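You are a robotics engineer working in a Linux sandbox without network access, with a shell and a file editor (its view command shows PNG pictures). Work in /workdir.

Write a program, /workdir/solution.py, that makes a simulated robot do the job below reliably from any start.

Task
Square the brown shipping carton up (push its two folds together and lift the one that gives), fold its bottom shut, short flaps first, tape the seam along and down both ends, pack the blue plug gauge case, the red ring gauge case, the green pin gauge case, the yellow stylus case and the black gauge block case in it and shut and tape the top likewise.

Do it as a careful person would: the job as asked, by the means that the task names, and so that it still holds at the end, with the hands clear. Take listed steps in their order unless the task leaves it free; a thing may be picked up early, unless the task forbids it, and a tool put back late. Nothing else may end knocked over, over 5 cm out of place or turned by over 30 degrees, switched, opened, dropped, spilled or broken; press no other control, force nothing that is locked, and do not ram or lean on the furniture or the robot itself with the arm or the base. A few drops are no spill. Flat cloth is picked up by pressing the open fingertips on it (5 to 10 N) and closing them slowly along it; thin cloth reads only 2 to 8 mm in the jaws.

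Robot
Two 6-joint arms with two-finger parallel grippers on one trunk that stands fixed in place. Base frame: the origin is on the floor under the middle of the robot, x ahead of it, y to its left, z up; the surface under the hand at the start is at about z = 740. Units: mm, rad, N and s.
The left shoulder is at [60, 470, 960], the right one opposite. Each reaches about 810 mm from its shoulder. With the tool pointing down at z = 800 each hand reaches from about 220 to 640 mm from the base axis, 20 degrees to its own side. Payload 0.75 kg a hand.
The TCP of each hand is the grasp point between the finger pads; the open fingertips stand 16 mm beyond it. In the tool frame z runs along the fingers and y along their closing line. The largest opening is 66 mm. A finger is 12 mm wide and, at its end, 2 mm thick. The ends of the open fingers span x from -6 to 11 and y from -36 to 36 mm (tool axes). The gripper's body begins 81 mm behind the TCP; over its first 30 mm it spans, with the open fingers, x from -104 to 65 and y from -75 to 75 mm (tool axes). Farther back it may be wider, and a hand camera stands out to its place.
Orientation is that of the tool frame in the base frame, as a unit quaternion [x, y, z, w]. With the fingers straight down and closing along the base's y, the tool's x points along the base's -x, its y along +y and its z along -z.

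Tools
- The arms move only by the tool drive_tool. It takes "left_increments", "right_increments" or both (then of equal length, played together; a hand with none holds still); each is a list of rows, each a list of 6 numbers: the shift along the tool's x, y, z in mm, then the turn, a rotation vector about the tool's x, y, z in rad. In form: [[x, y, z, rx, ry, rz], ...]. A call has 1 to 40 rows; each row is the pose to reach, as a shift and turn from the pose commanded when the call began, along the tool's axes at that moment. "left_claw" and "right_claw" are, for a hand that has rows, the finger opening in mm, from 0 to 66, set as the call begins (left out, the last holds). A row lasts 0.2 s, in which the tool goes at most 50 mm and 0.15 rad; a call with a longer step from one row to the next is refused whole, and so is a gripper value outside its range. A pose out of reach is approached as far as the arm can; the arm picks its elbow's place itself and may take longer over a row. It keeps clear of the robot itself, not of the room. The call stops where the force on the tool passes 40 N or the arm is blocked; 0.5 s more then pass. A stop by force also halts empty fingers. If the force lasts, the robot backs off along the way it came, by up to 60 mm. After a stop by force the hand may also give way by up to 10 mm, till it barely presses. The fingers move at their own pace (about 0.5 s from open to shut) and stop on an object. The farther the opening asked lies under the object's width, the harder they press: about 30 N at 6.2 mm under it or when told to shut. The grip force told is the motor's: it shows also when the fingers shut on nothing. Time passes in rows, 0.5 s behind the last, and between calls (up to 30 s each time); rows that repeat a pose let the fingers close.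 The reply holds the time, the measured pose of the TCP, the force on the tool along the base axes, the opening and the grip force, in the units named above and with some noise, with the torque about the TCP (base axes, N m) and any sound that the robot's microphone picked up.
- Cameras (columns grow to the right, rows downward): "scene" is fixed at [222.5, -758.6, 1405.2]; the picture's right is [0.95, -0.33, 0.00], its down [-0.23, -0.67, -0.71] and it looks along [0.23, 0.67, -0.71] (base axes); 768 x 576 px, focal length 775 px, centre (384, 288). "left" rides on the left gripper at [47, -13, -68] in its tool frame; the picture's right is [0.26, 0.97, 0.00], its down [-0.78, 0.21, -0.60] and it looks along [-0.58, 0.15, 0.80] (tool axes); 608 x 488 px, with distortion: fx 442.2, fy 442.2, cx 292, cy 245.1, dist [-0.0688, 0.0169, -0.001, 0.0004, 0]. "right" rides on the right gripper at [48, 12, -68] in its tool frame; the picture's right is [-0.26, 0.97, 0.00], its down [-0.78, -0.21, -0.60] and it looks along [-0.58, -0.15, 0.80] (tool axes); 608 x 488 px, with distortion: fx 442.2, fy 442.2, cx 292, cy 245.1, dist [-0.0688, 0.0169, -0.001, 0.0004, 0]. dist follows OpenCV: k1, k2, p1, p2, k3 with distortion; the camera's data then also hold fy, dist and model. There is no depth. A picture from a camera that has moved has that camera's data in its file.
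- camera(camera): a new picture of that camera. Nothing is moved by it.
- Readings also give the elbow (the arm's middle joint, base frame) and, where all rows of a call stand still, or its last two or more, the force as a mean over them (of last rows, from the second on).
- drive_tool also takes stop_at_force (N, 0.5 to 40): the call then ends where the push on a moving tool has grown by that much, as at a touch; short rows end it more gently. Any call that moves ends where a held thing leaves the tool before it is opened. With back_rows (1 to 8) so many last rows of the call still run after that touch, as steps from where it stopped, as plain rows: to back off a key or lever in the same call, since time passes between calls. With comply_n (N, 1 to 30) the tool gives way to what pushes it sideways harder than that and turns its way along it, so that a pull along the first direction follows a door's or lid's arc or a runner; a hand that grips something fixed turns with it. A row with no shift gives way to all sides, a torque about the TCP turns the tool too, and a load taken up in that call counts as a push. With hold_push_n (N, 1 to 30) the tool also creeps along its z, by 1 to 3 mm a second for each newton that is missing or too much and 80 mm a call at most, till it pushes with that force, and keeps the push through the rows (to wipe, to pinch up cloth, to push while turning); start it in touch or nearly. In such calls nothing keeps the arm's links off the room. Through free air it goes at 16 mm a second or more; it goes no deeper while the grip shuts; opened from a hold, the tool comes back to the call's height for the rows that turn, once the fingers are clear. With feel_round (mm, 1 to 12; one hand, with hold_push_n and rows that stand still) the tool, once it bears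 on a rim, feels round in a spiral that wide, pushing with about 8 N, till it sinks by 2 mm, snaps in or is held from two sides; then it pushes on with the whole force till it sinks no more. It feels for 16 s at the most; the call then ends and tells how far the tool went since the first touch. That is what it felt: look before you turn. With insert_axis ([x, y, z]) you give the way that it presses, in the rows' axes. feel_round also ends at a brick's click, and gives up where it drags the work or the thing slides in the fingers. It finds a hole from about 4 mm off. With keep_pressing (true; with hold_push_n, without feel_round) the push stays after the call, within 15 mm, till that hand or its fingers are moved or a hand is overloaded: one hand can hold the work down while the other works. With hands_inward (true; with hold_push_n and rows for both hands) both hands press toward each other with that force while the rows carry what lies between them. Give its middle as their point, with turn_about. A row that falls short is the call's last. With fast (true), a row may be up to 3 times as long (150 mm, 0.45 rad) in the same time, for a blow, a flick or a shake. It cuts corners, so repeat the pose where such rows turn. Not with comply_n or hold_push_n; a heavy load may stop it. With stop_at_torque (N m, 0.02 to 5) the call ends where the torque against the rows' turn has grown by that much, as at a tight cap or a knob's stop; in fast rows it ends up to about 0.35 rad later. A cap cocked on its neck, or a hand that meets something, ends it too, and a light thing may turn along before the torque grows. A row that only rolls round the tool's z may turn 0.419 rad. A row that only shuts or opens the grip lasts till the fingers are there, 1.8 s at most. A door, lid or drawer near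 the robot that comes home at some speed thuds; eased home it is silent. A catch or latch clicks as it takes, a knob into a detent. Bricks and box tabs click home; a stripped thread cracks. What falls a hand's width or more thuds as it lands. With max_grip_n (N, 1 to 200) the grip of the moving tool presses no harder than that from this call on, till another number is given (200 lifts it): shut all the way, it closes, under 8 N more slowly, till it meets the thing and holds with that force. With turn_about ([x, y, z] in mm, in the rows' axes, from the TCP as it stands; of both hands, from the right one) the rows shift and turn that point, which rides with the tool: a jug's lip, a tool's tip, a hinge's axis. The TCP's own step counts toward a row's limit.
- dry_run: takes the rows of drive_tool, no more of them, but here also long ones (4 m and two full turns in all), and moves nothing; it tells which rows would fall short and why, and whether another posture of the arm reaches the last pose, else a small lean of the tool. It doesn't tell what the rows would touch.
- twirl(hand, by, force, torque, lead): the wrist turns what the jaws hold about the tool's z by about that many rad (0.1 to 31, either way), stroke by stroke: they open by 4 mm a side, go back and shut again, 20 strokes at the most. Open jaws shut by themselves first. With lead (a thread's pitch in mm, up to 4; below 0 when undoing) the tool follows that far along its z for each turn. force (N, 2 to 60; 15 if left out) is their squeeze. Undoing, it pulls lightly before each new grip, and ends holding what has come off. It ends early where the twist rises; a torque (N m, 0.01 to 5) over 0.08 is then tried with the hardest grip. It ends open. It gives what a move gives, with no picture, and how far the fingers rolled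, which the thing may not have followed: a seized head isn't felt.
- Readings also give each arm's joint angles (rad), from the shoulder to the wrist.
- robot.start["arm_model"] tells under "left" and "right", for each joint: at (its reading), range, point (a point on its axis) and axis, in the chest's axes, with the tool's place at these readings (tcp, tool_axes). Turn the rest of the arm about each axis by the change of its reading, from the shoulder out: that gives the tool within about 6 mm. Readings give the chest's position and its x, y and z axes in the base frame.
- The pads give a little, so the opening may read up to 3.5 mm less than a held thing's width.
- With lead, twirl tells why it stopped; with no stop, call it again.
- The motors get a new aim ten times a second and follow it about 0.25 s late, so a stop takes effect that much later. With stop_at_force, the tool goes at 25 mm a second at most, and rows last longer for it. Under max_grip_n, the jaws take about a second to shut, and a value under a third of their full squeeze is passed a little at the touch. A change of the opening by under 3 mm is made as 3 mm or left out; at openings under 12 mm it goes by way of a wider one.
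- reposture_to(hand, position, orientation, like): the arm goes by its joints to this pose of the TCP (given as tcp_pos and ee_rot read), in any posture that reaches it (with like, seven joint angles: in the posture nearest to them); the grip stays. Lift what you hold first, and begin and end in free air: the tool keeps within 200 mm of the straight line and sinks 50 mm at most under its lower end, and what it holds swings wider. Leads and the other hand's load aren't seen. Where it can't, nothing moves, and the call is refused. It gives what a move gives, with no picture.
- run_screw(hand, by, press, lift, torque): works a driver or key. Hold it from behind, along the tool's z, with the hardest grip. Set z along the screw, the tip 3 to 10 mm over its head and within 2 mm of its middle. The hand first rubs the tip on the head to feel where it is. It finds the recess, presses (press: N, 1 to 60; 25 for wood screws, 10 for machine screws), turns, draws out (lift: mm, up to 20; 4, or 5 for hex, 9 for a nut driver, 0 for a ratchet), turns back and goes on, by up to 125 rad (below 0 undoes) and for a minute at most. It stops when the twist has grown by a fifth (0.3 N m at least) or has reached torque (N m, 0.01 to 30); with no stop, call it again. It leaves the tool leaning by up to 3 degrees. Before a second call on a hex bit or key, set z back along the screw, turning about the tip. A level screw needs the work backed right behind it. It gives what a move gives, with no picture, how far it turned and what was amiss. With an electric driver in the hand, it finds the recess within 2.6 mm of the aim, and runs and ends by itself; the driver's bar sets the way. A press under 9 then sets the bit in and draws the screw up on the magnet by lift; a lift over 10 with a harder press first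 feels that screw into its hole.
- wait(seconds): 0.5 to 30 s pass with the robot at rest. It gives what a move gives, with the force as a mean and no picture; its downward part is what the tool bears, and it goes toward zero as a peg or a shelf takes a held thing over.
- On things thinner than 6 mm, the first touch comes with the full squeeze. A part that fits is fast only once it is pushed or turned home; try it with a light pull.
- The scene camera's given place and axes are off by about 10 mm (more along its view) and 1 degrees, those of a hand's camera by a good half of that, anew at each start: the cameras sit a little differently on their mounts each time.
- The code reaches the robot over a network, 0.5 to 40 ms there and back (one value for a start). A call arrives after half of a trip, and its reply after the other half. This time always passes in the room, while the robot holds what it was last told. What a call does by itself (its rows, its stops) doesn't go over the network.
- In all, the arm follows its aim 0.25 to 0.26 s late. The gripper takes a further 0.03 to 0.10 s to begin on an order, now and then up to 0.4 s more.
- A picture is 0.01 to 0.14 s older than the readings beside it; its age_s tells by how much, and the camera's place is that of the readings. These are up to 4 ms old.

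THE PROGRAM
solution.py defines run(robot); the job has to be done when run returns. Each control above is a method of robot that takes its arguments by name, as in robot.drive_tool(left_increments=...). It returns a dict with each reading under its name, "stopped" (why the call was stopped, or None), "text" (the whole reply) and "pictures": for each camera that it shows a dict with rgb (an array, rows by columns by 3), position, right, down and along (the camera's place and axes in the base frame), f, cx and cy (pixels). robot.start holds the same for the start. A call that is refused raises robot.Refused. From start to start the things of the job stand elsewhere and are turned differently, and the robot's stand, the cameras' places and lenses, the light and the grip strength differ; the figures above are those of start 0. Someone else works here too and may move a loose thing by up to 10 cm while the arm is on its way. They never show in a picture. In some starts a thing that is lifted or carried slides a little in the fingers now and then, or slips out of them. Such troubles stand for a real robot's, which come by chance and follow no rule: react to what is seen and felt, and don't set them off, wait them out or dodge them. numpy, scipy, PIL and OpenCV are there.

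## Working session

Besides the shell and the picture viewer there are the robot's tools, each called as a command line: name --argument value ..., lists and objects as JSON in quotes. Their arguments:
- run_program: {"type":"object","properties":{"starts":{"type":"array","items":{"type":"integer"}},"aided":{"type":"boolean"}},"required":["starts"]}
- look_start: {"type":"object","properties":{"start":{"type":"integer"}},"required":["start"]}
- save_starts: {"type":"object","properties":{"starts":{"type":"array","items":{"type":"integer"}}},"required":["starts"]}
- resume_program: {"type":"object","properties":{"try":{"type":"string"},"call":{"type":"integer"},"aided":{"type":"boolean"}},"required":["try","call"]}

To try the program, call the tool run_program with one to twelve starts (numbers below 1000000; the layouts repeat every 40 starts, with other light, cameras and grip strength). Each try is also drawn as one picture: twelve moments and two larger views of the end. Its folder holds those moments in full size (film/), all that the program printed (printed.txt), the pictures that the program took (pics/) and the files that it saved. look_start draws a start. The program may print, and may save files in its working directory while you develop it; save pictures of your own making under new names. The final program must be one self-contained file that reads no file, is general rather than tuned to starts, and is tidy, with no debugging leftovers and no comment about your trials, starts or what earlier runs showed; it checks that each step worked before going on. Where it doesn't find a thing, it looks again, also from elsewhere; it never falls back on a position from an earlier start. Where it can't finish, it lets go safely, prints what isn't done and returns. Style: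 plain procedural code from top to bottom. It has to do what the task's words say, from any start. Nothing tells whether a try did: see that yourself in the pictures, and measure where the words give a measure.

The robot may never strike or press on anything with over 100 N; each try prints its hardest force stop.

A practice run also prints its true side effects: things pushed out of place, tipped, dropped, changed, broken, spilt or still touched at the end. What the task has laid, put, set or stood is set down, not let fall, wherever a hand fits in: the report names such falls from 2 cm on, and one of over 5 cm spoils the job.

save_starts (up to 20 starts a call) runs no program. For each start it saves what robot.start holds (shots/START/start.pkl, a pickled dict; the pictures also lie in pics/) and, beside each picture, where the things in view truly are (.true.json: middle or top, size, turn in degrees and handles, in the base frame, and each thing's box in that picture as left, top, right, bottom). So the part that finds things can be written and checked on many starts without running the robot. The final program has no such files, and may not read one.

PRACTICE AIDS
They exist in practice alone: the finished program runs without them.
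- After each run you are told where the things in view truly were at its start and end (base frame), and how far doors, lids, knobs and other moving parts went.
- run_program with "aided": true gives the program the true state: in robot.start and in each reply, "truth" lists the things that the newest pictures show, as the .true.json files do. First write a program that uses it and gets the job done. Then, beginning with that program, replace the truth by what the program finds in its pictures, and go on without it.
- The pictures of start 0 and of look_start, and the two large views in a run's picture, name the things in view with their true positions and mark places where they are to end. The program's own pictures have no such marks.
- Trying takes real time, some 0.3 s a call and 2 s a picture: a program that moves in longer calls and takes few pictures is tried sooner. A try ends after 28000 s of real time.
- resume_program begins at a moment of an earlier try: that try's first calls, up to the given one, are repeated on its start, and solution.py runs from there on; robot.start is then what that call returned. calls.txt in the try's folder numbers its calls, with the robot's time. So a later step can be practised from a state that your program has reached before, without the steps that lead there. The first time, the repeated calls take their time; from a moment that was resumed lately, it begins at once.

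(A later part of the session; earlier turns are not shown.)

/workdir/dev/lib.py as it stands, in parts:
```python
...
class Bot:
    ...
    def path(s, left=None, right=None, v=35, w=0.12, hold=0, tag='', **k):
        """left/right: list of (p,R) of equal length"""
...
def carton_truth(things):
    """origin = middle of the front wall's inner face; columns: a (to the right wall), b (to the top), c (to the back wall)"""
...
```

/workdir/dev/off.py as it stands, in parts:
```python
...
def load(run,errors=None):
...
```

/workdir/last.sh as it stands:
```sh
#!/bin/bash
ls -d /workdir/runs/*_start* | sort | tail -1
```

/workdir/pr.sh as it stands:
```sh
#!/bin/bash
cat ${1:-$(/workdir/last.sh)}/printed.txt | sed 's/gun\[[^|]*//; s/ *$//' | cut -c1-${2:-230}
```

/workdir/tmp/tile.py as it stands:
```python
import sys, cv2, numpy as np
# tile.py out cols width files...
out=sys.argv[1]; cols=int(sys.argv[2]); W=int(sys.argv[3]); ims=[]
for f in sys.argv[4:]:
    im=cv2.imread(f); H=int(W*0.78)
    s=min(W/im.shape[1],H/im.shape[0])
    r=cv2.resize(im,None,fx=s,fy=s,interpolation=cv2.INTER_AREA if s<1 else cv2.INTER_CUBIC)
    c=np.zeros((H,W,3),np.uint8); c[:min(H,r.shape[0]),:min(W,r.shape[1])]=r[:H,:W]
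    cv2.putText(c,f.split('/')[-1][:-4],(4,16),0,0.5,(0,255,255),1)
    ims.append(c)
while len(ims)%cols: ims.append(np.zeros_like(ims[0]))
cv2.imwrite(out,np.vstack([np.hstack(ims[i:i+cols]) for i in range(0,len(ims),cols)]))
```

View /workdir/start0/pics/000_scene.png

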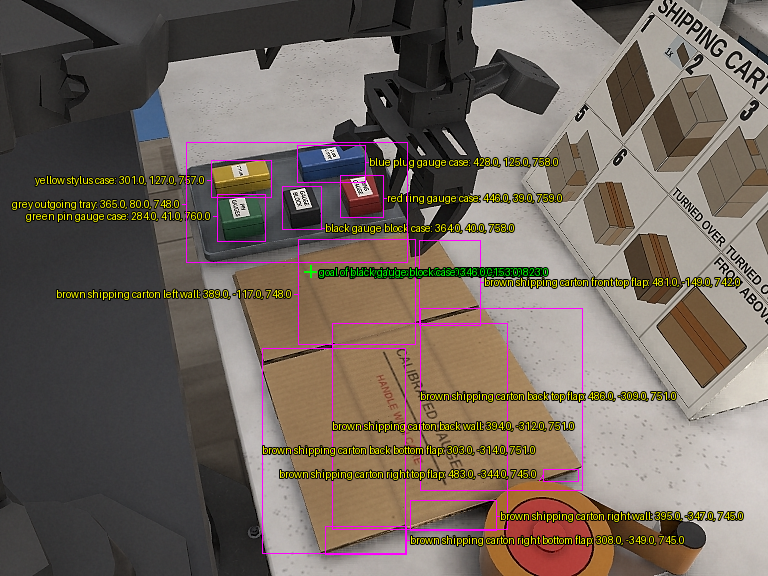

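```bash
cd /workdir && for r in 015 020 026; do echo "== $r"; ./pr.sh runs/${r}_start38 200 | head -24; done; echo == 043;  ./pr.sh runs/043_start38 170 | grep -v '>>' | head -30; echo == 040;  ./pr.sh runs/040_start38 170 | grep -v '>>' | head -16
```

```text
== 015
#1  l p[397 151 953] e[-3  1  3] r[0 0 0] F[-6  6 -2] w66  | #1  r p[ 398 -397  955] e[-2  3  5] r[ 1 -1  0] F[0 0 3] w66  | ton[ 410 -100  742] y-90.0 t0
#4  l p[410  40 796] e[0 2 4] r[0 0 0] F[-4  3  1] w66  | #4  r p[ 411 -394  831] e[1 2 6] r[1 0 0] F[2 0 2] w66  | ton[ 410 -100  742] y-90.0 t0
#5  l p[409  38 758] e[-1 -1 12] r[0 0 0] F[-8 12 15] w66  | #5  r p[ 413 -390  757] e[3 6 9] r[ 1 -1  0] F[-3 -1 14] w66  | ton[ 410 -100  742] y-90.0 t0
#6  l p[422  20 759] e[12 10 12] r[ 0 -1  0] F[-8 25 18] w66  | #6  r p[ 412 -384  757] e[  2 -18   4] r[0 0 0] F[ -5 -23   9] w66  | ton[ 407 -102  743] y-89.0 t0
#7 8 l p[424  21 759] e[14 12 11] r[ 0 -1  0] F[-8 23 16] w66  | #7 8 r p[ 407 -384  759] e[ -3 -18 -11] r[-1  1 -1] F[  2 -19  -3] w66  | ton[ 407 -102  743] y-91.0 t1
#8 14 l p[424  20 759] e[14 13 11] r[ 0 -1  0] F[-8 26 18] w66  | #8 14 r p[ 406 -384  773] e[ -4 -17 -11] r[-1  2 -2] F[  3 -17  -3] w66  | LW=7 RW=7 ton[ 407 -102  743] y-91.0 t1
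#10 25 l p[425  17 759] e[15 12 11] r[ 0 -1  0] F[-8 22 16] w66  | #10 25 r p[ 404 -381  802] e[ -6 -10 -11] r[ 0  2 -2] F[ 1 -9 -4] w66  | LW=18 RW=18 ton[ 407 -106  743] y-91.0 t1
#11 45 l p[426  -5 759] e[16 11 11] r[ 0 -1  0] F[-8 22 13] w66  | #11 45 r p[ 407 -379  850] e[ -3  -9 -10] r[ 0  2 -2] F[ 1 -7 -1] w66  | LW=37 RW=37 ton[ 408 -129  743] y-91.0 t1
#13 70 l p[430 -49 759] e[20 14 12] r[ 0 -1  0] F[-7 25 15] w66  | #13 70 r p[ 411 -369  895] e[  1 -10  -2] r[ 0  0 -2] F[ 1 -8  6] w66  | LW=64 RW=63 ton[ 412 -174  743] y-91.0 t1
  !! reach left 600.6848559320821

Traceback (most recent call last):
  File "solution.py", line 5, in run
    try: main(b)
         ~~~~^^^
  File "solution.py", line 26, in main
    b.path(left=[p[0] for p in P],right=[p[1] for p in P],v=6 if t<30 else 12,tag=str(t))
    ~~~~~~^^^^^^^^^^^^^^^^^^^^^^^^^^^^^^^^^^^^^^^^^^^^^^^^^^^^^^^^^^^^^^^^^^^^^^^^^^^^^^^
  File "/workdir/dev/lib.py", line 69, in path
    if abs(q[4])<0.15 or np.any(q<LIM[:,0]) or np.any(q>LIM[:,1]): raise RuntimeError(f'joint {h} {q} {p}')
== 020
#12 60 l p[416 -52 759] e[16 15  6] r[ 1 -1  0] F[-7 27 16] w66  | #12 60 r p[ 408 -399  878] e[ -2 -12  -6] r[ 0  1 -1] F[  1 -10   5] w66  | LW=52 RW=52 ton[ 403 -177  744] y-89.0 t1
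#13 70 l p[417 -58 759] e[17  7  7] r[ 0 -1  1] F[ 3 14 11] w66  | #13 70 r p[ 411 -371  901] e[ 1 -9  7] r[0 0 0] F[ -5 -10  10] w66  | LW=67 RW=67 ton[ 404 -185  745] y-89.0 t1
#14 80 l p[417 -58 758] e[17  7  7] r[ 0 -1  1] F[ 3 11  8] w66  | #14 80 r p[ 411 -344  911] e[ 1 -9 16] r[ 0 -1  1] F[-11 -11  21] w66  | LW=77 RW=77 ton[ 404 -186  745] y-88.0 t2
#15 86 l p[417 -58 758] e[17  7  7] r[ 0 -1  1] F[ 3 10  8] w66  | #15 86 r p[ 411 -326  915] e[ 1 -6 21] r[ 0 -1  1] F[-12 -10  25] w66  | LW=84 RW=84 ton[ 405 -186  745] y-88.0 t2
#17  l p[406 -50 758] e[ 6 -5  7] r[-1  0  1] F[ 7 -9  4] w66  | LW=82 RW=82 ton[ 403 -185  742] y-87.0 t0
#18  l p[398 -25 775] e[ -2   0 -17] r[1 1 0] F[ 5 -5 -4] w66  | LW=82 RW=82 ton[ 403 -185  742] y-87.0 t0
#19  l p[401  90 860] e[  1  -4 -11] r[0 1 0] F[ 5 -4 -3] w66  | LW=82 RW=82 ton[ 403 -185  742] y-87.0 t0
#20 100 r p[ 410 -283  915] e[ 0  2 24] r[ 2 -1  2] F[-10  -2  26] w66  | LW=97 RW=97 ton[ 403 -185  742] y-87.0 t0
#21 120 r p[ 411 -234  888] e[ 1 -1  3] r[1 0 0] F[-6 -6  1] w66  | LW=119 RW=119 ton[ 405 -183  742] y-87.0 t0
#22 135 r p[ 410 -203  865] e[ 0 -1  4] r[1 0 0] F[-6 -6  1] w66  | LW=133 RW=133 ton[ 405 -182  742] y-87.0 t0
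#23 148 r p[ 416 -185  855] e[ 6 -5 21] r[ 1 -1  1] F[ -8 -13  21] w66  | LW=135 RW=135 ton[ 410 -163  742] y-87.0 t0
#25 135 r p[ 409 -200  848] e[ -1   1 -12] r[-1  1  0] F[ 7  6 -1] w66  | LW=133 RW=133 ton[ 410 -163  742] y-87.0 t0
#26 120 r p[ 408 -231  874] e[ -2   2 -11] r[0 1 0] F[ 6  6 -1] w66  | LW=118 RW=118 ton[ 410 -162  742] y-87.0 t0
#27 105 r p[ 409 -270  882] e[-1  2 -9] r[0 1 0] F[ 6  5 -1] w66  | LW=105 RW=105 ton[ 410 -162  742] y-87.0 t0
#28 90 r p[ 409 -307  885] e[-1  2 -8] r[0 1 0] F[ 6  5 -2] w66  | LW=93 RW=93 ton[ 410 -162  742] y-87.0 t0
#29 80 r p[ 408 -333  886] e[-2  2 -9] r[0 1 0] F[ 6  4 -2] w66  | LW=83 RW=83 ton[ 410 -162  742] y-87.0 t0
#30  r p[ 407 -352  923] e[ -3   2 -11] r[0 1 0] F[ 1  1 -3] w66  | LW=81 RW=81 ton[ 410 -162  742] y-87.0 t0
LW=81 RW=81 ton[ 410 -162  742] y-87.0 t0

== 026
#47  r[ 412 -318  996] e[ 1  1 -2] F[-1  1 -4]  | LW=90 M[ 411 -243  824] r[0 0 0]
[ 1.2  0.1  2.5 -1.7  1.1  1. ] [ 1.2  0.1  2.5 -1.7  1.1 -2.1]
[ 0.8  0.   2.1 -0.7  0.7 -0.4] [ 0.8  0.   2.1 -0.7  0.7  2.8]
[ 0.5  0.5  1.3 -0.   1.3 -1.1] [ 0.5  0.5  1.3 -0.   1.3  2.1]
#49  r[ 258 -246 1000] e[ 0 -1 -2] F[ 0  5 -2]  | LW=90 M[ 411 -243  824] r[0 0 0]
#50  r[ 341 -246  911] e[-2 -1 -1] F[-1 -4  2]  | LW=90 M[ 411 -243  824] r[0 0 0]
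#52  r[ 343 -244  912] e[1 1 0] F[-1 -3  4]  | BBF=-13 LW=90 M[ 414 -242  824] r[0 1 0]
3.5
#53 15 r[ 365 -219  957] e[0 1 0] F[ 0  1 -4]  | BBF=-9 LW=91 M[ 410 -221  853] r[ 0 17  0]
#54 30 r[ 390 -195  987] e[-1  0  0] F[-2 -5  0]  | BBF=-8 LW=92 M[ 407 -200  876] r[ 0 32  0]
#55 50 r[ 424 -162 1000] e[-1  0 -1] F[-4 -5 -2]  | BBF=-4 LW=95 M[ 402 -176  892] r[  0 -37   0]
#56 70 r[ 457 -129  984] e[-1 -1 -1] F[-6 -5 -3]  | LW=99 M[ 403 -153  890] r[  0 -17   1]
#57 90 r[485 -98 945] e[ 2 -3  5] F[-10  -9   3]  | LW=90 M[403 -98 872] r[0 1 1]
#59  r[485 -98 945] e[ 2 -3  5] F[-4 -3 -2]  | LW=90 M[401 -98 871] r[0 0 1]

Traceback (most recent call last):
  File "solution.py", line 5, in run
    try: main()
         ~~~~^^
  File "solution.py", line 27, in main
== 043
[385.8 -54.2 923.5]
#178 want [387. -41. 884.] F [ 6. 12.  1.] roller[384. -45. 877.] rock -1.0 [ 23. 251.   1.] w21.9 | 05 M[ 379 -172  871] r[ 0  0 -3]
#179 want [387. -41. 884.] F [ -6.  -5. -11.] roller[386. -44. 879.] rock -4.9 [ 22. 252.   1.] w22.7 | 05 M[ 378 -172  871] r[ 0  0 -3]
#180 want [387. -41. 884.] F [ -6.  -5. -11.] roller[388. -44. 879.] rock -5.9 [ 22. 252.   1.] w23.0 | 05 M[ 378 -172  871] r[ 0  0 -3]
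#181 want [387. -41. 884.] F [ -6.  -4. -11.] roller[388. -44. 879.] rock -6.5 [ 22. 252.   0.] w23.2 | 05 M[ 378 -172  871] r[ 0  0 -3]
#183 want [387. -41. 899.] F [-2.  2. -9.] roller[389. -44. 889.] rock -6.9 [ 22. 253.   1.] w23.2 | 05 M[ 378 -172  871] r[ 0  0 -3]
#184 want [387. -41. 919.] F [ 6. 15.  3.] roller[390. -46. 914.] rock -6.3 [ 22. 252.   1.] w23.2 | 05 M[ 378 -172  871] r[ 0  0 -3]
#185 want [386. -42. 930.] F [4. 7. 2.] roller[394. -49. 928.] rock -5.7 [ 22. 253.   1.] w22.7 | 05 M[ 378 -172  871] r[ 0  0 -3]
#186 want [386. -49. 937.] F [6. 9. 3.] roller[390. -56. 932.] rock -3.9 [ 22. 253.   1.] w22.4 | 05 M[ 378 -172  871] r[ 0  0 -3]
#187 want [385. -59. 936.] F [5. 9. 6.] roller[390. -58. 932.] rock -5.6 [ 22. 254.   0.] w23.0 | 05 M[ 378 -172  871] r[ 0  0 -3]
#188 want [384. -79. 936.] F [ 4.  5. 10.] roller[391. -81. 934.] rock -6.1 [ 22. 254.   1.] w23.0 | 05 M[ 378 -172  871] r[ 0  0 -3]
#189 want [ 379. -173.  936.] F [4. 4. 9.] roller[ 384. -171.  933.] rock -6.0 [ 22. 254.   1.] w23.2 | 05 M[ 378 -172  871] r[ 0  0 -3]
#191 want [ 373. -276.  936.] F [0. 2. 6.] roller[ 379. -270.  934.] rock -7.1 [ 22. 255.   1.] w24.0 | 05 M[ 378 -173  871] r[ 0  0 -3]
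#192 want [ 372. -291.  937.] F [-4.  3.  0.] roller[ 379. -287.  933.] rock -6.4 [ 21. 255.   2.] w23.5 | 05 M[ 378 -173  871] r[ 0  0 -3]
#193 want [ 372. -300.  933.] F [-2.  2. -1.] roller[ 375. -297.  928.] rock -5.3 [ 22. 255.   1.] w22.7 | 05 M[ 378 -173  871] r[ 0  0 -3]
#194 want [ 371. -304.  924.] F [ 1.  0. -2.] roller[ 375. -287.  932.] rock 2.9 [ 21. 254.   1.] w21.9 | 05 M[ 378 -173  871] r[ 0  0 -3]
#195 want [ 371. -304.  912.] F [ 0. -1.  1.] roller[ 376. -282.  932.] rock 2.9 [ 21. 253.   1.] w21.9 | 05 M[ 378 -173  871] r[ 0  0 -3]
#196 want [ 371. -304.  899.] F [ 0. -1.  4.] roller[ 375. -274.  933.] rock 0.3 [ 22. 253.   1.] w21.9 | 05 M[ 378 -173  871] r[ 0  0 -3]
#197 want [ 371. -304.  874.] F [ 1. -0.  3.] roller[ 378. -265.  932.] rock -5.2 [ 21. 251.   2.] w22.7 | 05 M[ 378 -173  871] r[ 0  0 -3]
#198 want [ 371. -304.  874.] F [-1. -1.  2.] roller[ 383. -242.  933.] rock -6.0 [ 21. 252.   2.] w23.0 | 05 M[ 378 -173  871] r[ 0  0 -3]
#199 want [ 371. -304.  874.] F [ 0. -2.  6.] roller[ 387. -227.  933.] rock -6.0 [ 21. 251.   2.] w23.2 | 05 M[ 378 -173  871] r[ 0  0 -3]
#200 want [ 369. -351.  874.] F [-4.  4.  3.] roller[ 381. -264.  933.] rock -11.4 [ 22. 251.   1.] w28.4 | 05 M[ 378 -173  871] r[ 0  0 -3]
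#201 want [ 435. -425.  874.] F [-3.  6. -4.] roller[ 441. -424.  868.] rock 7.4 [ 21. 252.   2.] w23.0 | 05 M[ 378 -173  871] r[ 0  0 -3]
#202  l[323 -99 962] e[-1  0 -1] F[ 0  1 -3]  | BBF=91 FBF=91 LBF=104 LW=90 RBF=105 M[ 376 -183  871] r[ 0  0 -3]
#203  l[370  49 986] e[ 2  0 -1] F[-1  0 -3]  | BBF=91 FBF=91 LBF=104 LW=90 RBF=105 M[ 376 -183  871] r[ 0  0 -3]

== 040
#150 want [ 377. -290.  909.] F [ 0. -1. -2.] roller[ 375. -294.  898.] rock 7.7 [ 22. 251.   1.] w23.0 | 90 M[ 382 -159  871] r[ 0  0 -2]
#151 want [ 377. -290.  909.] F [ 0. -1. -3.] roller[ 376. -292.  900.] rock 7.5 [ 22. 251.   2.] w23.0 | 90 M[ 382 -159  871] r[ 0  0 -2]
#152 want [ 377. -290.  909.] F [ 0. -4. -3.] roller[ 376. -292.  900.] rock 7.9 [ 23. 251.   1.] w23.2 | 90 M[ 382 -159  871] r[ 0  0 -2]
#153 want [ 377. -290.  909.] F [-0. -4. -2.] roller[ 375. -292.  900.] rock 8.4 [ 22. 251.   2.] w23.5 | 90 M[ 382 -159  871] r[ 0  0 -2]
#154 want [ 377. -290.  898.] F [-2. -9.  2.] roller[ 376. -292.  895.] rock 8.2 [ 23. 251.   2.] w23.5 | 90 M[ 381 -158  871] r[ 0  0 -2]
#155 want [ 377. -290.  888.] F [-1. -8.  2.] roller[ 377. -292.  885.] rock 8.3 [ 23. 250.   1.] w23.5 | 90 M[ 381 -159  871] r[ 0  0 -2]
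#156 want [ 377. -290.  888.] F [-0. -9.  0.] roller[ 376. -291.  884.] rock 8.3 [ 23. 251.   2.] w23.5 | 90 M[ 381 -158  871] r[ 0  0 -2]
#157 want [ 377. -290.  878.] F [ -1. -10.   1.] roller[ 375. -289.  877.] rock 8.1 [ 23. 251.   2.] w23.5 | 90 M[ 381 -156  871] r[ 0  0 -2]
#158 want [ 377. -290.  868.] F [ 0. -9.  2.] roller[ 376. -289.  867.] rock 8.1 [ 23. 251.   1.] w23.5 | 90 M[ 381 -156  871] r[ 0  0 -2]
#160 want [ 377. -289.  873.] F [-0. -4. -8.] roller[ 377. -287.  869.] rock 7.8 [ 22. 251.   1.] w23.5 | 05 M[ 381 -154  871] r[ 0  0 -3]
#161 want [ 377. -289.  873.] F [-0. -6. -5.] roller[ 378. -292.  870.] rock 8.2 [ 22. 251.   2.] w23.5 | 05 M[ 381 -154  871] r[ 0  0 -3]
#162 want [ 377. -289.  873.] F [ 1. -8. -4.] roller[ 379. -294.  871.] rock 8.1 [ 23. 251.   1.] w23.5 | 05 M[ 381 -154  871] r[ 0  0 -3]
#163 want [ 376. -337.  873.] F [-4.  2. -7.] roller[ 378. -340.  870.] rock 7.0 [ 22. 250.   2.] w23.0 | 05 M[ 381 -154  871] r[ 0  0 -3]
#164 want [ 444. -409.  873.] F [-4.  5. -3.] roller[ 443. -408.  869.] rock 7.2 [ 22. 251.   2.] w23.0 | 05 M[ 381 -154  871] r[ 0  0 -3]
```

```bash
cd /workdir && python3 - <<'E'
import json
for s in (0,3,13):
    T={}
    for c in ('scene','left','right'):
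        for t in json.load(open(f'shots/{s}/pics/000_{c}.true.json'))['things']: T[t['name']]=t
    for k,t in T.items():
        if 'carton ' not in k: print(s,k,{a:b for a,b in t.items() if a not in('name','box')})
E
sed -n '/^def carton_truth/,$p' dev/lib.py
```

```text
0 brown shipping carton {'centre': [390.0, -152.0, 742.0], 'size': [230.0, 101.0, 4.0], 'yaw': -88.0, 'tilt': 0, 'foot_top_z': [740.0, 743.0]}
0 blue plug gauge case {'centre': [428.0, 125.0, 758.0], 'size': [36.0, 90.0, 28.0], 'yaw': -91.0, 'tilt': 0, 'foot_top_z': [744.0, 772.0]}
0 red ring gauge case {'centre': [446.0, 39.0, 759.0], 'size': [48.0, 48.0, 30.0], 'yaw': -91.0, 'tilt': 0, 'foot_top_z': [744.0, 774.0]}
0 green pin gauge case {'centre': [284.0, 41.0, 760.0], 'size': [48.0, 52.0, 32.0], 'yaw': -91.0, 'tilt': 0, 'foot_top_z': [744.0, 776.0]}
0 yellow stylus case {'centre': [301.0, 127.0, 757.0], 'size': [36.0, 75.0, 26.0], 'yaw': -91.0, 'tilt': 0, 'foot_top_z': [744.0, 770.0]}
0 black gauge block case {'centre': [364.0, 40.0, 758.0], 'size': [50.0, 40.0, 28.0], 'yaw': -91.0, 'tilt': 0, 'foot_top_z': [744.0, 772.0]}
0 grey outgoing tray {'centre': [365.0, 80.0, 748.0], 'size': [190.0, 270.0, 16.0], 'yaw': -91.0, 'tilt': 0, 'foot_top_z': [740.0, 756.0]}
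3 brown shipping carton {'centre': [438.0, -116.0, 742.0], 'size': [230.0, 101.0, 4.0], 'yaw': -93.0, 'tilt': 0, 'foot_top_z': [740.0, 743.0]}
3 blue plug gauge case {'centre': [357.0, 239.0, 758.0], 'size': [36.0, 90.0, 28.0], 'yaw': -5.0, 'tilt': 0, 'foot_top_z': [744.0, 772.0]}
3 red ring gauge case {'centre': [445.0, 251.0, 759.0], 'size': [48.0, 48.0, 30.0], 'yaw': -5.0, 'tilt': 0, 'foot_top_z': [744.0, 774.0]}
3 green pin gauge case {'centre': [431.0, 90.0, 760.0], 'size': [48.0, 52.0, 32.0], 'yaw': -5.0, 'tilt': 0, 'foot_top_z': [744.0, 776.0]}
3 yellow stylus case {'centre': [347.0, 112.0, 757.0], 'size': [36.0, 75.0, 26.0], 'yaw': -5.0, 'tilt': 0, 'foot_top_z': [744.0, 770.0]}
3 black gauge block case {'centre': [438.0, 170.0, 758.0], 'size': [50.0, 40.0, 28.0], 'yaw': -5.0, 'tilt': 0, 'foot_top_z': [744.0, 772.0]}
3 grey outgoing tray {'centre': [398.0, 173.0, 748.0], 'size': [190.0, 270.0, 16.0], 'yaw': -5.0, 'tilt': 0, 'foot_top_z': [740.0, 756.0]}
13 blue plug gauge case {'centre': [549.0, 111.0, 758.0], 'size': [36.0, 90.0, 28.0], 'yaw': -92.0, 'tilt': 0, 'foot_top_z': [744.0, 772.0]}
13 red ring gauge case {'centre': [566.0, 24.0, 759.0], 'size': [48.0, 48.0, 30.0], 'yaw': -92.0, 'tilt': 0, 'foot_top_z': [744.0, 774.0]}
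13 green pin gauge case {'centre': [404.0, 30.0, 760.0], 'size': [48.0, 52.0, 32.0], 'yaw': -92.0, 'tilt': 0, 'foot_top_z': [744.0, 776.0]}
13 yellow stylus case {'centre': [422.0, 115.0, 757.0], 'size': [36.0, 75.0, 26.0], 'yaw': -92.0, 'tilt': 0, 'foot_top_z': [744.0, 770.0]}
13 black gauge block case {'centre': [484.0, 27.0, 758.0], 'size': [50.0, 40.0, 28.0], 'yaw': -92.0, 'tilt': 0, 'foot_top_z': [744.0, 772.0]}
13 grey outgoing tray {'centre': [485.0, 67.0, 748.0], 'size': [190.0, 270.0, 16.0], 'yaw': -92.0, 'tilt': 0, 'foot_top_z': [740.0, 756.0]}
def carton_truth(things):
    """origin = middle of the front wall's inner face; columns: a (to the right wall), b (to the top), c (to the back wall)"""
    T={t['name'].replace('brown shipping carton','').strip():t for t in things if 'carton' in t['name']}
    th=None
    for k in ('left wall','right wall','back wall'):
        if k in T: th=rad(T[k]['now'] if k!='back wall' else 180-T[k]['now'])
    def model(th):
        d=np.array([np.cos(th),0,np.sin(th)]); n=np.array([np.sin(th),0,-np.cos(th)])
        Wl={'front':(np.zeros(3),Z),'right':(115*X+80*d,-n),'back':(160*d,-Z),'left':(-115*X+80*d,n)}
        A=[];B=[]
        for k,t in T.items():
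            w=k.split()
            if k=='': A.append(-1.5*Z);B.append(t['centre'])
            elif k=='inside': pass
            elif w[1]=='wall': m,i=Wl[w[0]]; A.append(m-1.5*i);B.append(t['centre'])
            else:
                m,i=Wl[w[0]]; s=1 if w[1]=='top' else -1; f=rad(t['now'])
                pv=m-1.5*i+s*Y*(50.5 if w[0] in('front','back') else 47)
                A+=[pv,pv+40*(np.cos(f)*s*Y+np.sin(f)*i)]; B+=[t['pivot'],t['centre']]
        A=np.array(A);B=np.array(B,float)
        U,S,V=np.linalg.svd((B-B.mean(0)).T@(A-A.mean(0))); R=U@np.diag([1,1,np.linalg.det(U@V)])@V
        p=B.mean(0)-R@A.mean(0)
        return np.abs(A@R.T+p-B).max(),p,R,th
    if th is None: return min((model(t) for t in rad(np.arange(0,130,1.))),key=lambda r:r[0])[1:]
    return model(th)[1:]
Bot.ct=lambda s: carton_truth(s.o['truth'])

def look(h,eye,at,up=Z):
    """tool pose that puts the hand camera at eye, looking at `at`"""
    Mp=np.array([47.4,12.5*SIDE[h],-67.7]); a=unit([-0.577,-0.153*SIDE[h],0.803]); d=unit([-0.776,-0.205*SIDE[h],-0.597])
    f=unit(np.array(at,float)-eye); R=frame(f,up)@frame(a,d).T
    return np.array(eye,float)-R@Mp,R
def gun_truth(t):
    """roll-centre origin (mid height) and axes from centre, handle, yaw, tilt (ambiguous near vertical; fit)"""
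    from scipy.optimize import least_squares
    c=np.array(t['centre']); h=np.array(t['handles'][0]); best=None
    def res(r):
        R=mat(r); return np.r_[R@[-94,-17,0]-(h-c),2*(np.degrees(np.arccos(R[2,2]))-t['tilt']),(np.abs(R[2])@[307,125,58]-np.diff(t['foot_top_z']))*0.5]
    return c,h,res
```

```bash
cd /workdir && cp dev/mo.py old/mo2.py && cp dev/see.py old/see2.py && ./pr.sh runs/044_start38 170 | grep -v '>>' | head -14; ls runs/038_start38/pics | head -20; python3 - <<'E'
import json,pickle,glob,sys
import numpy as np
sys.path.insert(0,'/workdir/dev')
from lib import carton_truth
# what is known about each layout: from shots and from all runs
K={}
for s in range(40):
    T={}
    for c in ('scene','left','right'):
        for t in json.load(open(f'shots/{s}/pics/000_{c}.true.json'))['things']: T[t['name']]=t
    K[s]=T
for f in glob.glob('runs/05[68]_start*/log.pkl'):
    s=int(f.split('start')[1].split('/')[0])%40
    for l in pickle.load(open(f,'rb')):
        for t in l.get('truth',[]): K[s].setdefault(t['name'],t)
for s,T in K.items():
    print(s,[k.split()[0]+k.split()[1][:2] for k in T if 'carton' not in k and 'case' not in k],sum('case' in k for k in T),end=' | ')
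pickle.dump(K,open('tmp/layouts.pkl','wb'))
E
```

```text
#207 want [ 560. -520.  800.] F [10. -3. -2.] roller[ 567. -535.  795.] rock 6.7 [ 21. 252.   1.] w23.0 | 05 M[ 376 -182  871] r[ 0  0 -3]
[[-0.92, 0.0, 0.38], [0.07, 0.98, 0.17], [-0.37, 0.18, -0.91]]
[ 560.5 -518.3 1048.6]
#208 want [ 593. -534.  779.] F [ 1. -0. -1.] roller[ 594. -537.  772.] rock 3.5 [ 22. 252.   0.] w22.1 | 90 M[ 376 -182  871] r[ 0  0 -3]
#209 want [ 553. -534.  752.] F [9. 0. 3.] roller[ 561. -538.  753.] rock 3.8 [ 22. 253.   1.] w21.9 | 90 M[ 376 -182  871] r[ 0  0 -3]
#210 want [ 477. -534.  734.] F [ 5.  2. 11.] roller[ 530. -555.  756.] rock 7.6 [ 15. 251.   1.] w23.0 | 05 M[ 376 -182  871] r[ 0  0 -3]
#211 want [ 408. -534.  699.] F [-2.  1. 22.] roller[ 532. -559.  758.] rock 8.1 [ -0. 238.  -5.] w24.0 | 05 M[ 376 -183  871] r[ 0  0 -3]
#212 want [ 350. -534.  651.] F [ 3. -1.  1.] roller[ 571. -541.  764.] rock 4.4 [-36. 232. -10.] w22.7 | 05 M[ 376 -183  871] r[ 0  0 -3]
#213 want [ 306. -534.  593.] F [ 1. -2.  1.] roller[ 573. -528.  770.] rock 1.2 [-58. 232. -10.] w21.9 | 05 M[ 376 -183  871] r[ 0  0 -3]
#214 want [ 279. -534.  529.] F [1. 0. 2.] roller[ 565. -523.  770.] rock 0.2 [-77. 230. -11.] w21.9 | 90 M[ 376 -183  871] r[ 0  0 -3]
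#215  r[ 333 -488  763] e[-1 -1 -1] F[1 1 2]  | BBF=91 FBF=91 LBF=104 LW=90 M[ 376 -183  871] r[ 0  0 -3]
#216  r[ 333 -490  862] e[ 0 -3 -2] F[ 0 -1 -4]  | BBF=91 FBF=91 LBF=104 LW=90 RBF=105 M[ 376 -183  871] r[ 0  0 -3]
[424.0, -474.0, 769.0] 0.0
1 [[np.float64(0.48), np.float64(0.48), np.float64(0.49), np.float64(-0.06), np.float64(0.49)], [np.float64(0.55), np.float64(0.55), np.float64(0.55), np.float64(0.18), n
183_scene.json
183_scene.png
189_scene.json
189_scene.png
201_scene.json
201_scene.png
0 ['greyou'] 5 | 1 ['greyou'] 5 | 2 ['greyou'] 5 | 3 ['greyou', 'redta', 'yellowpo', 'parcelle'] 5 | 4 ['greyou'] 5 | 5 ['greyou'] 5 | 6 ['greyou'] 5 | 7 ['greyou', 'redta', 'yellowpo'] 5 | 8 ['greyou'] 5 | 9 ['greyou', 'redta', 'yellowpo'] 5 | 10 ['greyou'] 5 | 11 ['greyou', 'redta', 'yellowpo', 'parcelle'] 5 | 12 ['greyou'] 5 | 13 ['greyou', 'redta', 'yellowpo'] 5 | 14 ['greyou'] 5 | 15 ['greyou', 'redta', 'parcelle', 'yellowpo'] 5 | 16 ['greyou'] 5 | 17 [] 5 | 18 ['greyou', 'redta', 'yellowpo'] 5 | 19 ['greyou'] 5 | 20 ['greyou'] 5 | 21 ['greyou'] 5 | 22 ['greyou', 'redta', 'parcelle', 'yellowpo'] 5 | 23 [] 5 | 24 ['greyou'] 5 | 25 ['greyou'] 5 | 26 ['greyou'] 5 | 27 ['greyou', 'redta', 'yellowpo', 'parcelle'] 5 | 28 ['greyou'] 5 | 29 ['greyou', 'redta', 'yellowpo', 'parcelle'] 5 | 30 ['greyou'] 5 | 31 ['greyou'] 5 | 32 ['greyou'] 5 | 33 ['greyou', 'redta', 'yellowpo'] 5 | 34 [] 5 | 35 ['greyou'] 5 | 36 ['greyou'] 5 | 37 ['greyou'] 5 | 38 ['greyou'] 5 | 39 ['greyou'] 5 | 
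```

```bash
cd /workdir && python3 - <<'E'
import pickle,sys
import numpy as np
sys.path.insert(0,'/workdir/dev')
from lib import carton_truth
K=pickle.load(open('tmp/layouts.pkl','rb'))
for s,T in K.items():
    if 'red tape gun' not in T: continue
    C,R,th=carton_truth(list(T.values())); o=f'{s} C{C[:2].round()} th{np.degrees(th):.1f} yaw{np.degrees(np.arctan2(R[1,1],R[0,1])):.0f}'
    for k,t in T.items():
        if 'carton' not in k and 'case' not in k: o+=f" {k.split()[1][:4]}{(np.array(t['centre'][:2])-C[:2]).round().astype(int)}/{t['yaw']:.0f}"
    print(o)
print([ (k,t['size']) for k,t in K[3].items() if 'carton' not in k and 'case' not in k])
print({k:(t['centre'],t.get('now')) for k,t in K[38].items() if 'carton' in k})
E
python3 tmp/tile.py tmp/a.png 2 700 runs/038_start38/pics/183_scene.png runs/038_start38/pics/189_scene.png
```

```text
Traceback (most recent call last):
  File "<stdin>", line 10, in <module>
KeyError: 'yaw'
```

View /workdir/tmp/a.png

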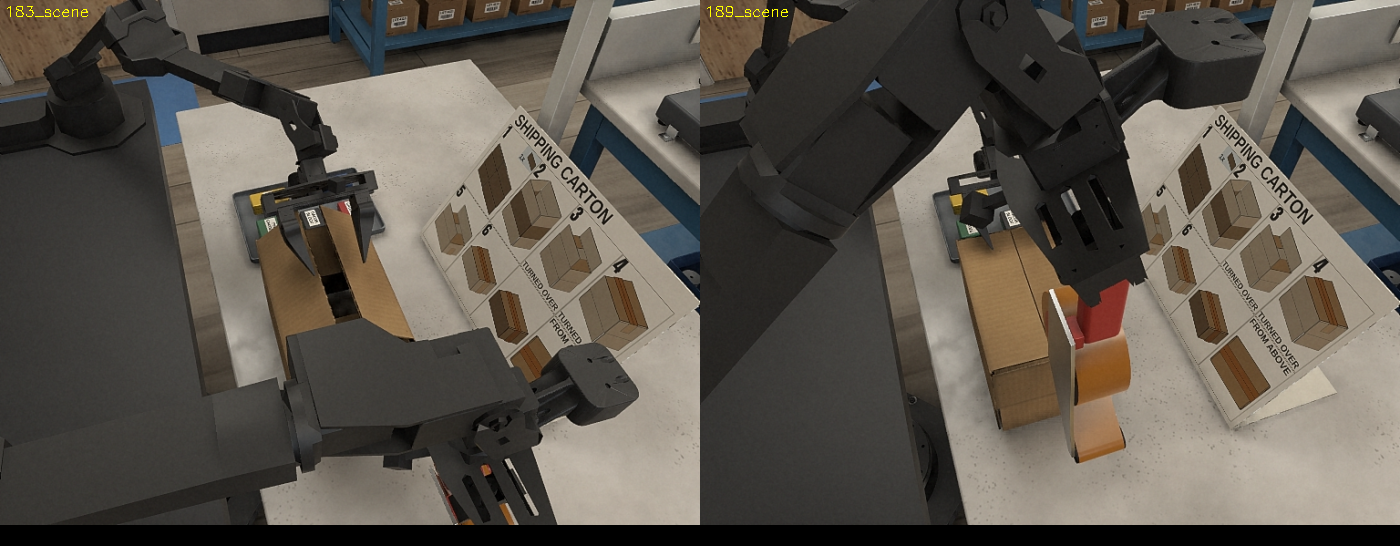

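```bash
cd /workdir && python3 - <<'E'
import pickle,sys
import numpy as np
sys.path.insert(0,'/workdir/dev')
from lib import carton_truth
K=pickle.load(open('tmp/layouts.pkl','rb'))
for s,T in K.items():
    if 'red tape gun' not in T: continue
    C,R,th=carton_truth(list(T.values())); o=f'{s} C{C[:2].round()} th{np.degrees(th):.1f} yaw{np.degrees(np.arctan2(R[1,1],R[0,1])):.0f}'
    for k,t in T.items():
        if 'carton' not in k and 'case' not in k: o+=f" {k.split()[1][:4]}{(np.array(t['centre'][:2])-C[:2]).round().astype(int)}/{t.get('yaw')}"
    print(o)
print([ (k,t.get('size')) for k,t in K[3].items() if 'carton' not in k and 'case' not in k])
print({k[22:]:(t['centre'],t.get('now')) for k,t in K[38].items() if 'carton' in k})
E
```

```text
3 C[ 438. -116.] th2.0 yaw-3 outg[-40 289]/-5.0 tape[   2 -357]/11.0 poli[ -37 -617]/None leaf[298 -20]/-102.0
7 C[ 500. -200.] th2.0 yaw10 outg[ 25 262]/-85.0 tape[  -3 -350]/-4.0 poli[   0 -633]/None
9 C[477. -90.] th2.0 yaw-20 outg[-79 303]/-4.0 tape[  68 -344]/-4.0 poli[ -27 -593]/None
11 C[ 384. -158.] th2.0 yaw2 outg[ -5 274]/-82.0 tape[   4 -341]/-14.0 poli[ -33 -625]/None leaf[341 -61]/-87.0
13 C[ 488. -206.] th2.0 yaw-30 outg[ -3 273]/-92.0 tape[  53 -370]/4.0 poli[ -38 -627]/None
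15 C[ 429. -239.] th2.0 yaw-11 outg[-58 313]/-178.0 tape[  12 -371]/-2.0 leaf[301 -10]/-79.0 poli[ -28 -594]/None
18 C[ 476. -214.] th2.0 yaw-12 outg[  2 268]/-96.0 tape[  41 -376]/6.0 poli[ -25 -619]/None
22 C[ 456. -132.] th2.0 yaw18 outg[ 85 300]/-4.0 tape[  37 -343]/14.0 leaf[326 -13]/-91.0 poli[  -5 -601]/None
27 C[313.  -8.] th2.0 yaw-23 outg[ 17 268]/-90.0 tape[  32 -324]/-9.0 poli[ -12 -625]/None leaf[331 -22]/-94.0
29 C[ 369. -149.] th2.0 yaw-24 outg[ 11 259]/-90.0 tape[ -13 -377]/-6.0 poli[ -19 -634]/None leaf[327 -63]/-93.0
33 C[ 442. -114.] th2.0 yaw11 outg[-47 279]/-90.0 tape[  -1 -343]/3.0 poli[ -42 -619]/None
[('grey outgoing tray', [190.0, 270.0, 16.0]), ('red tape gun', [307.0, 125.0, 58.0]), ('yellow polishing cloth', None), ('parcel leaflet', [420.0, 193.0, 265.0])]Traceback (most recent call last):
  File "<stdin>", line 13, in <module>
KeyError: 'centre'
```

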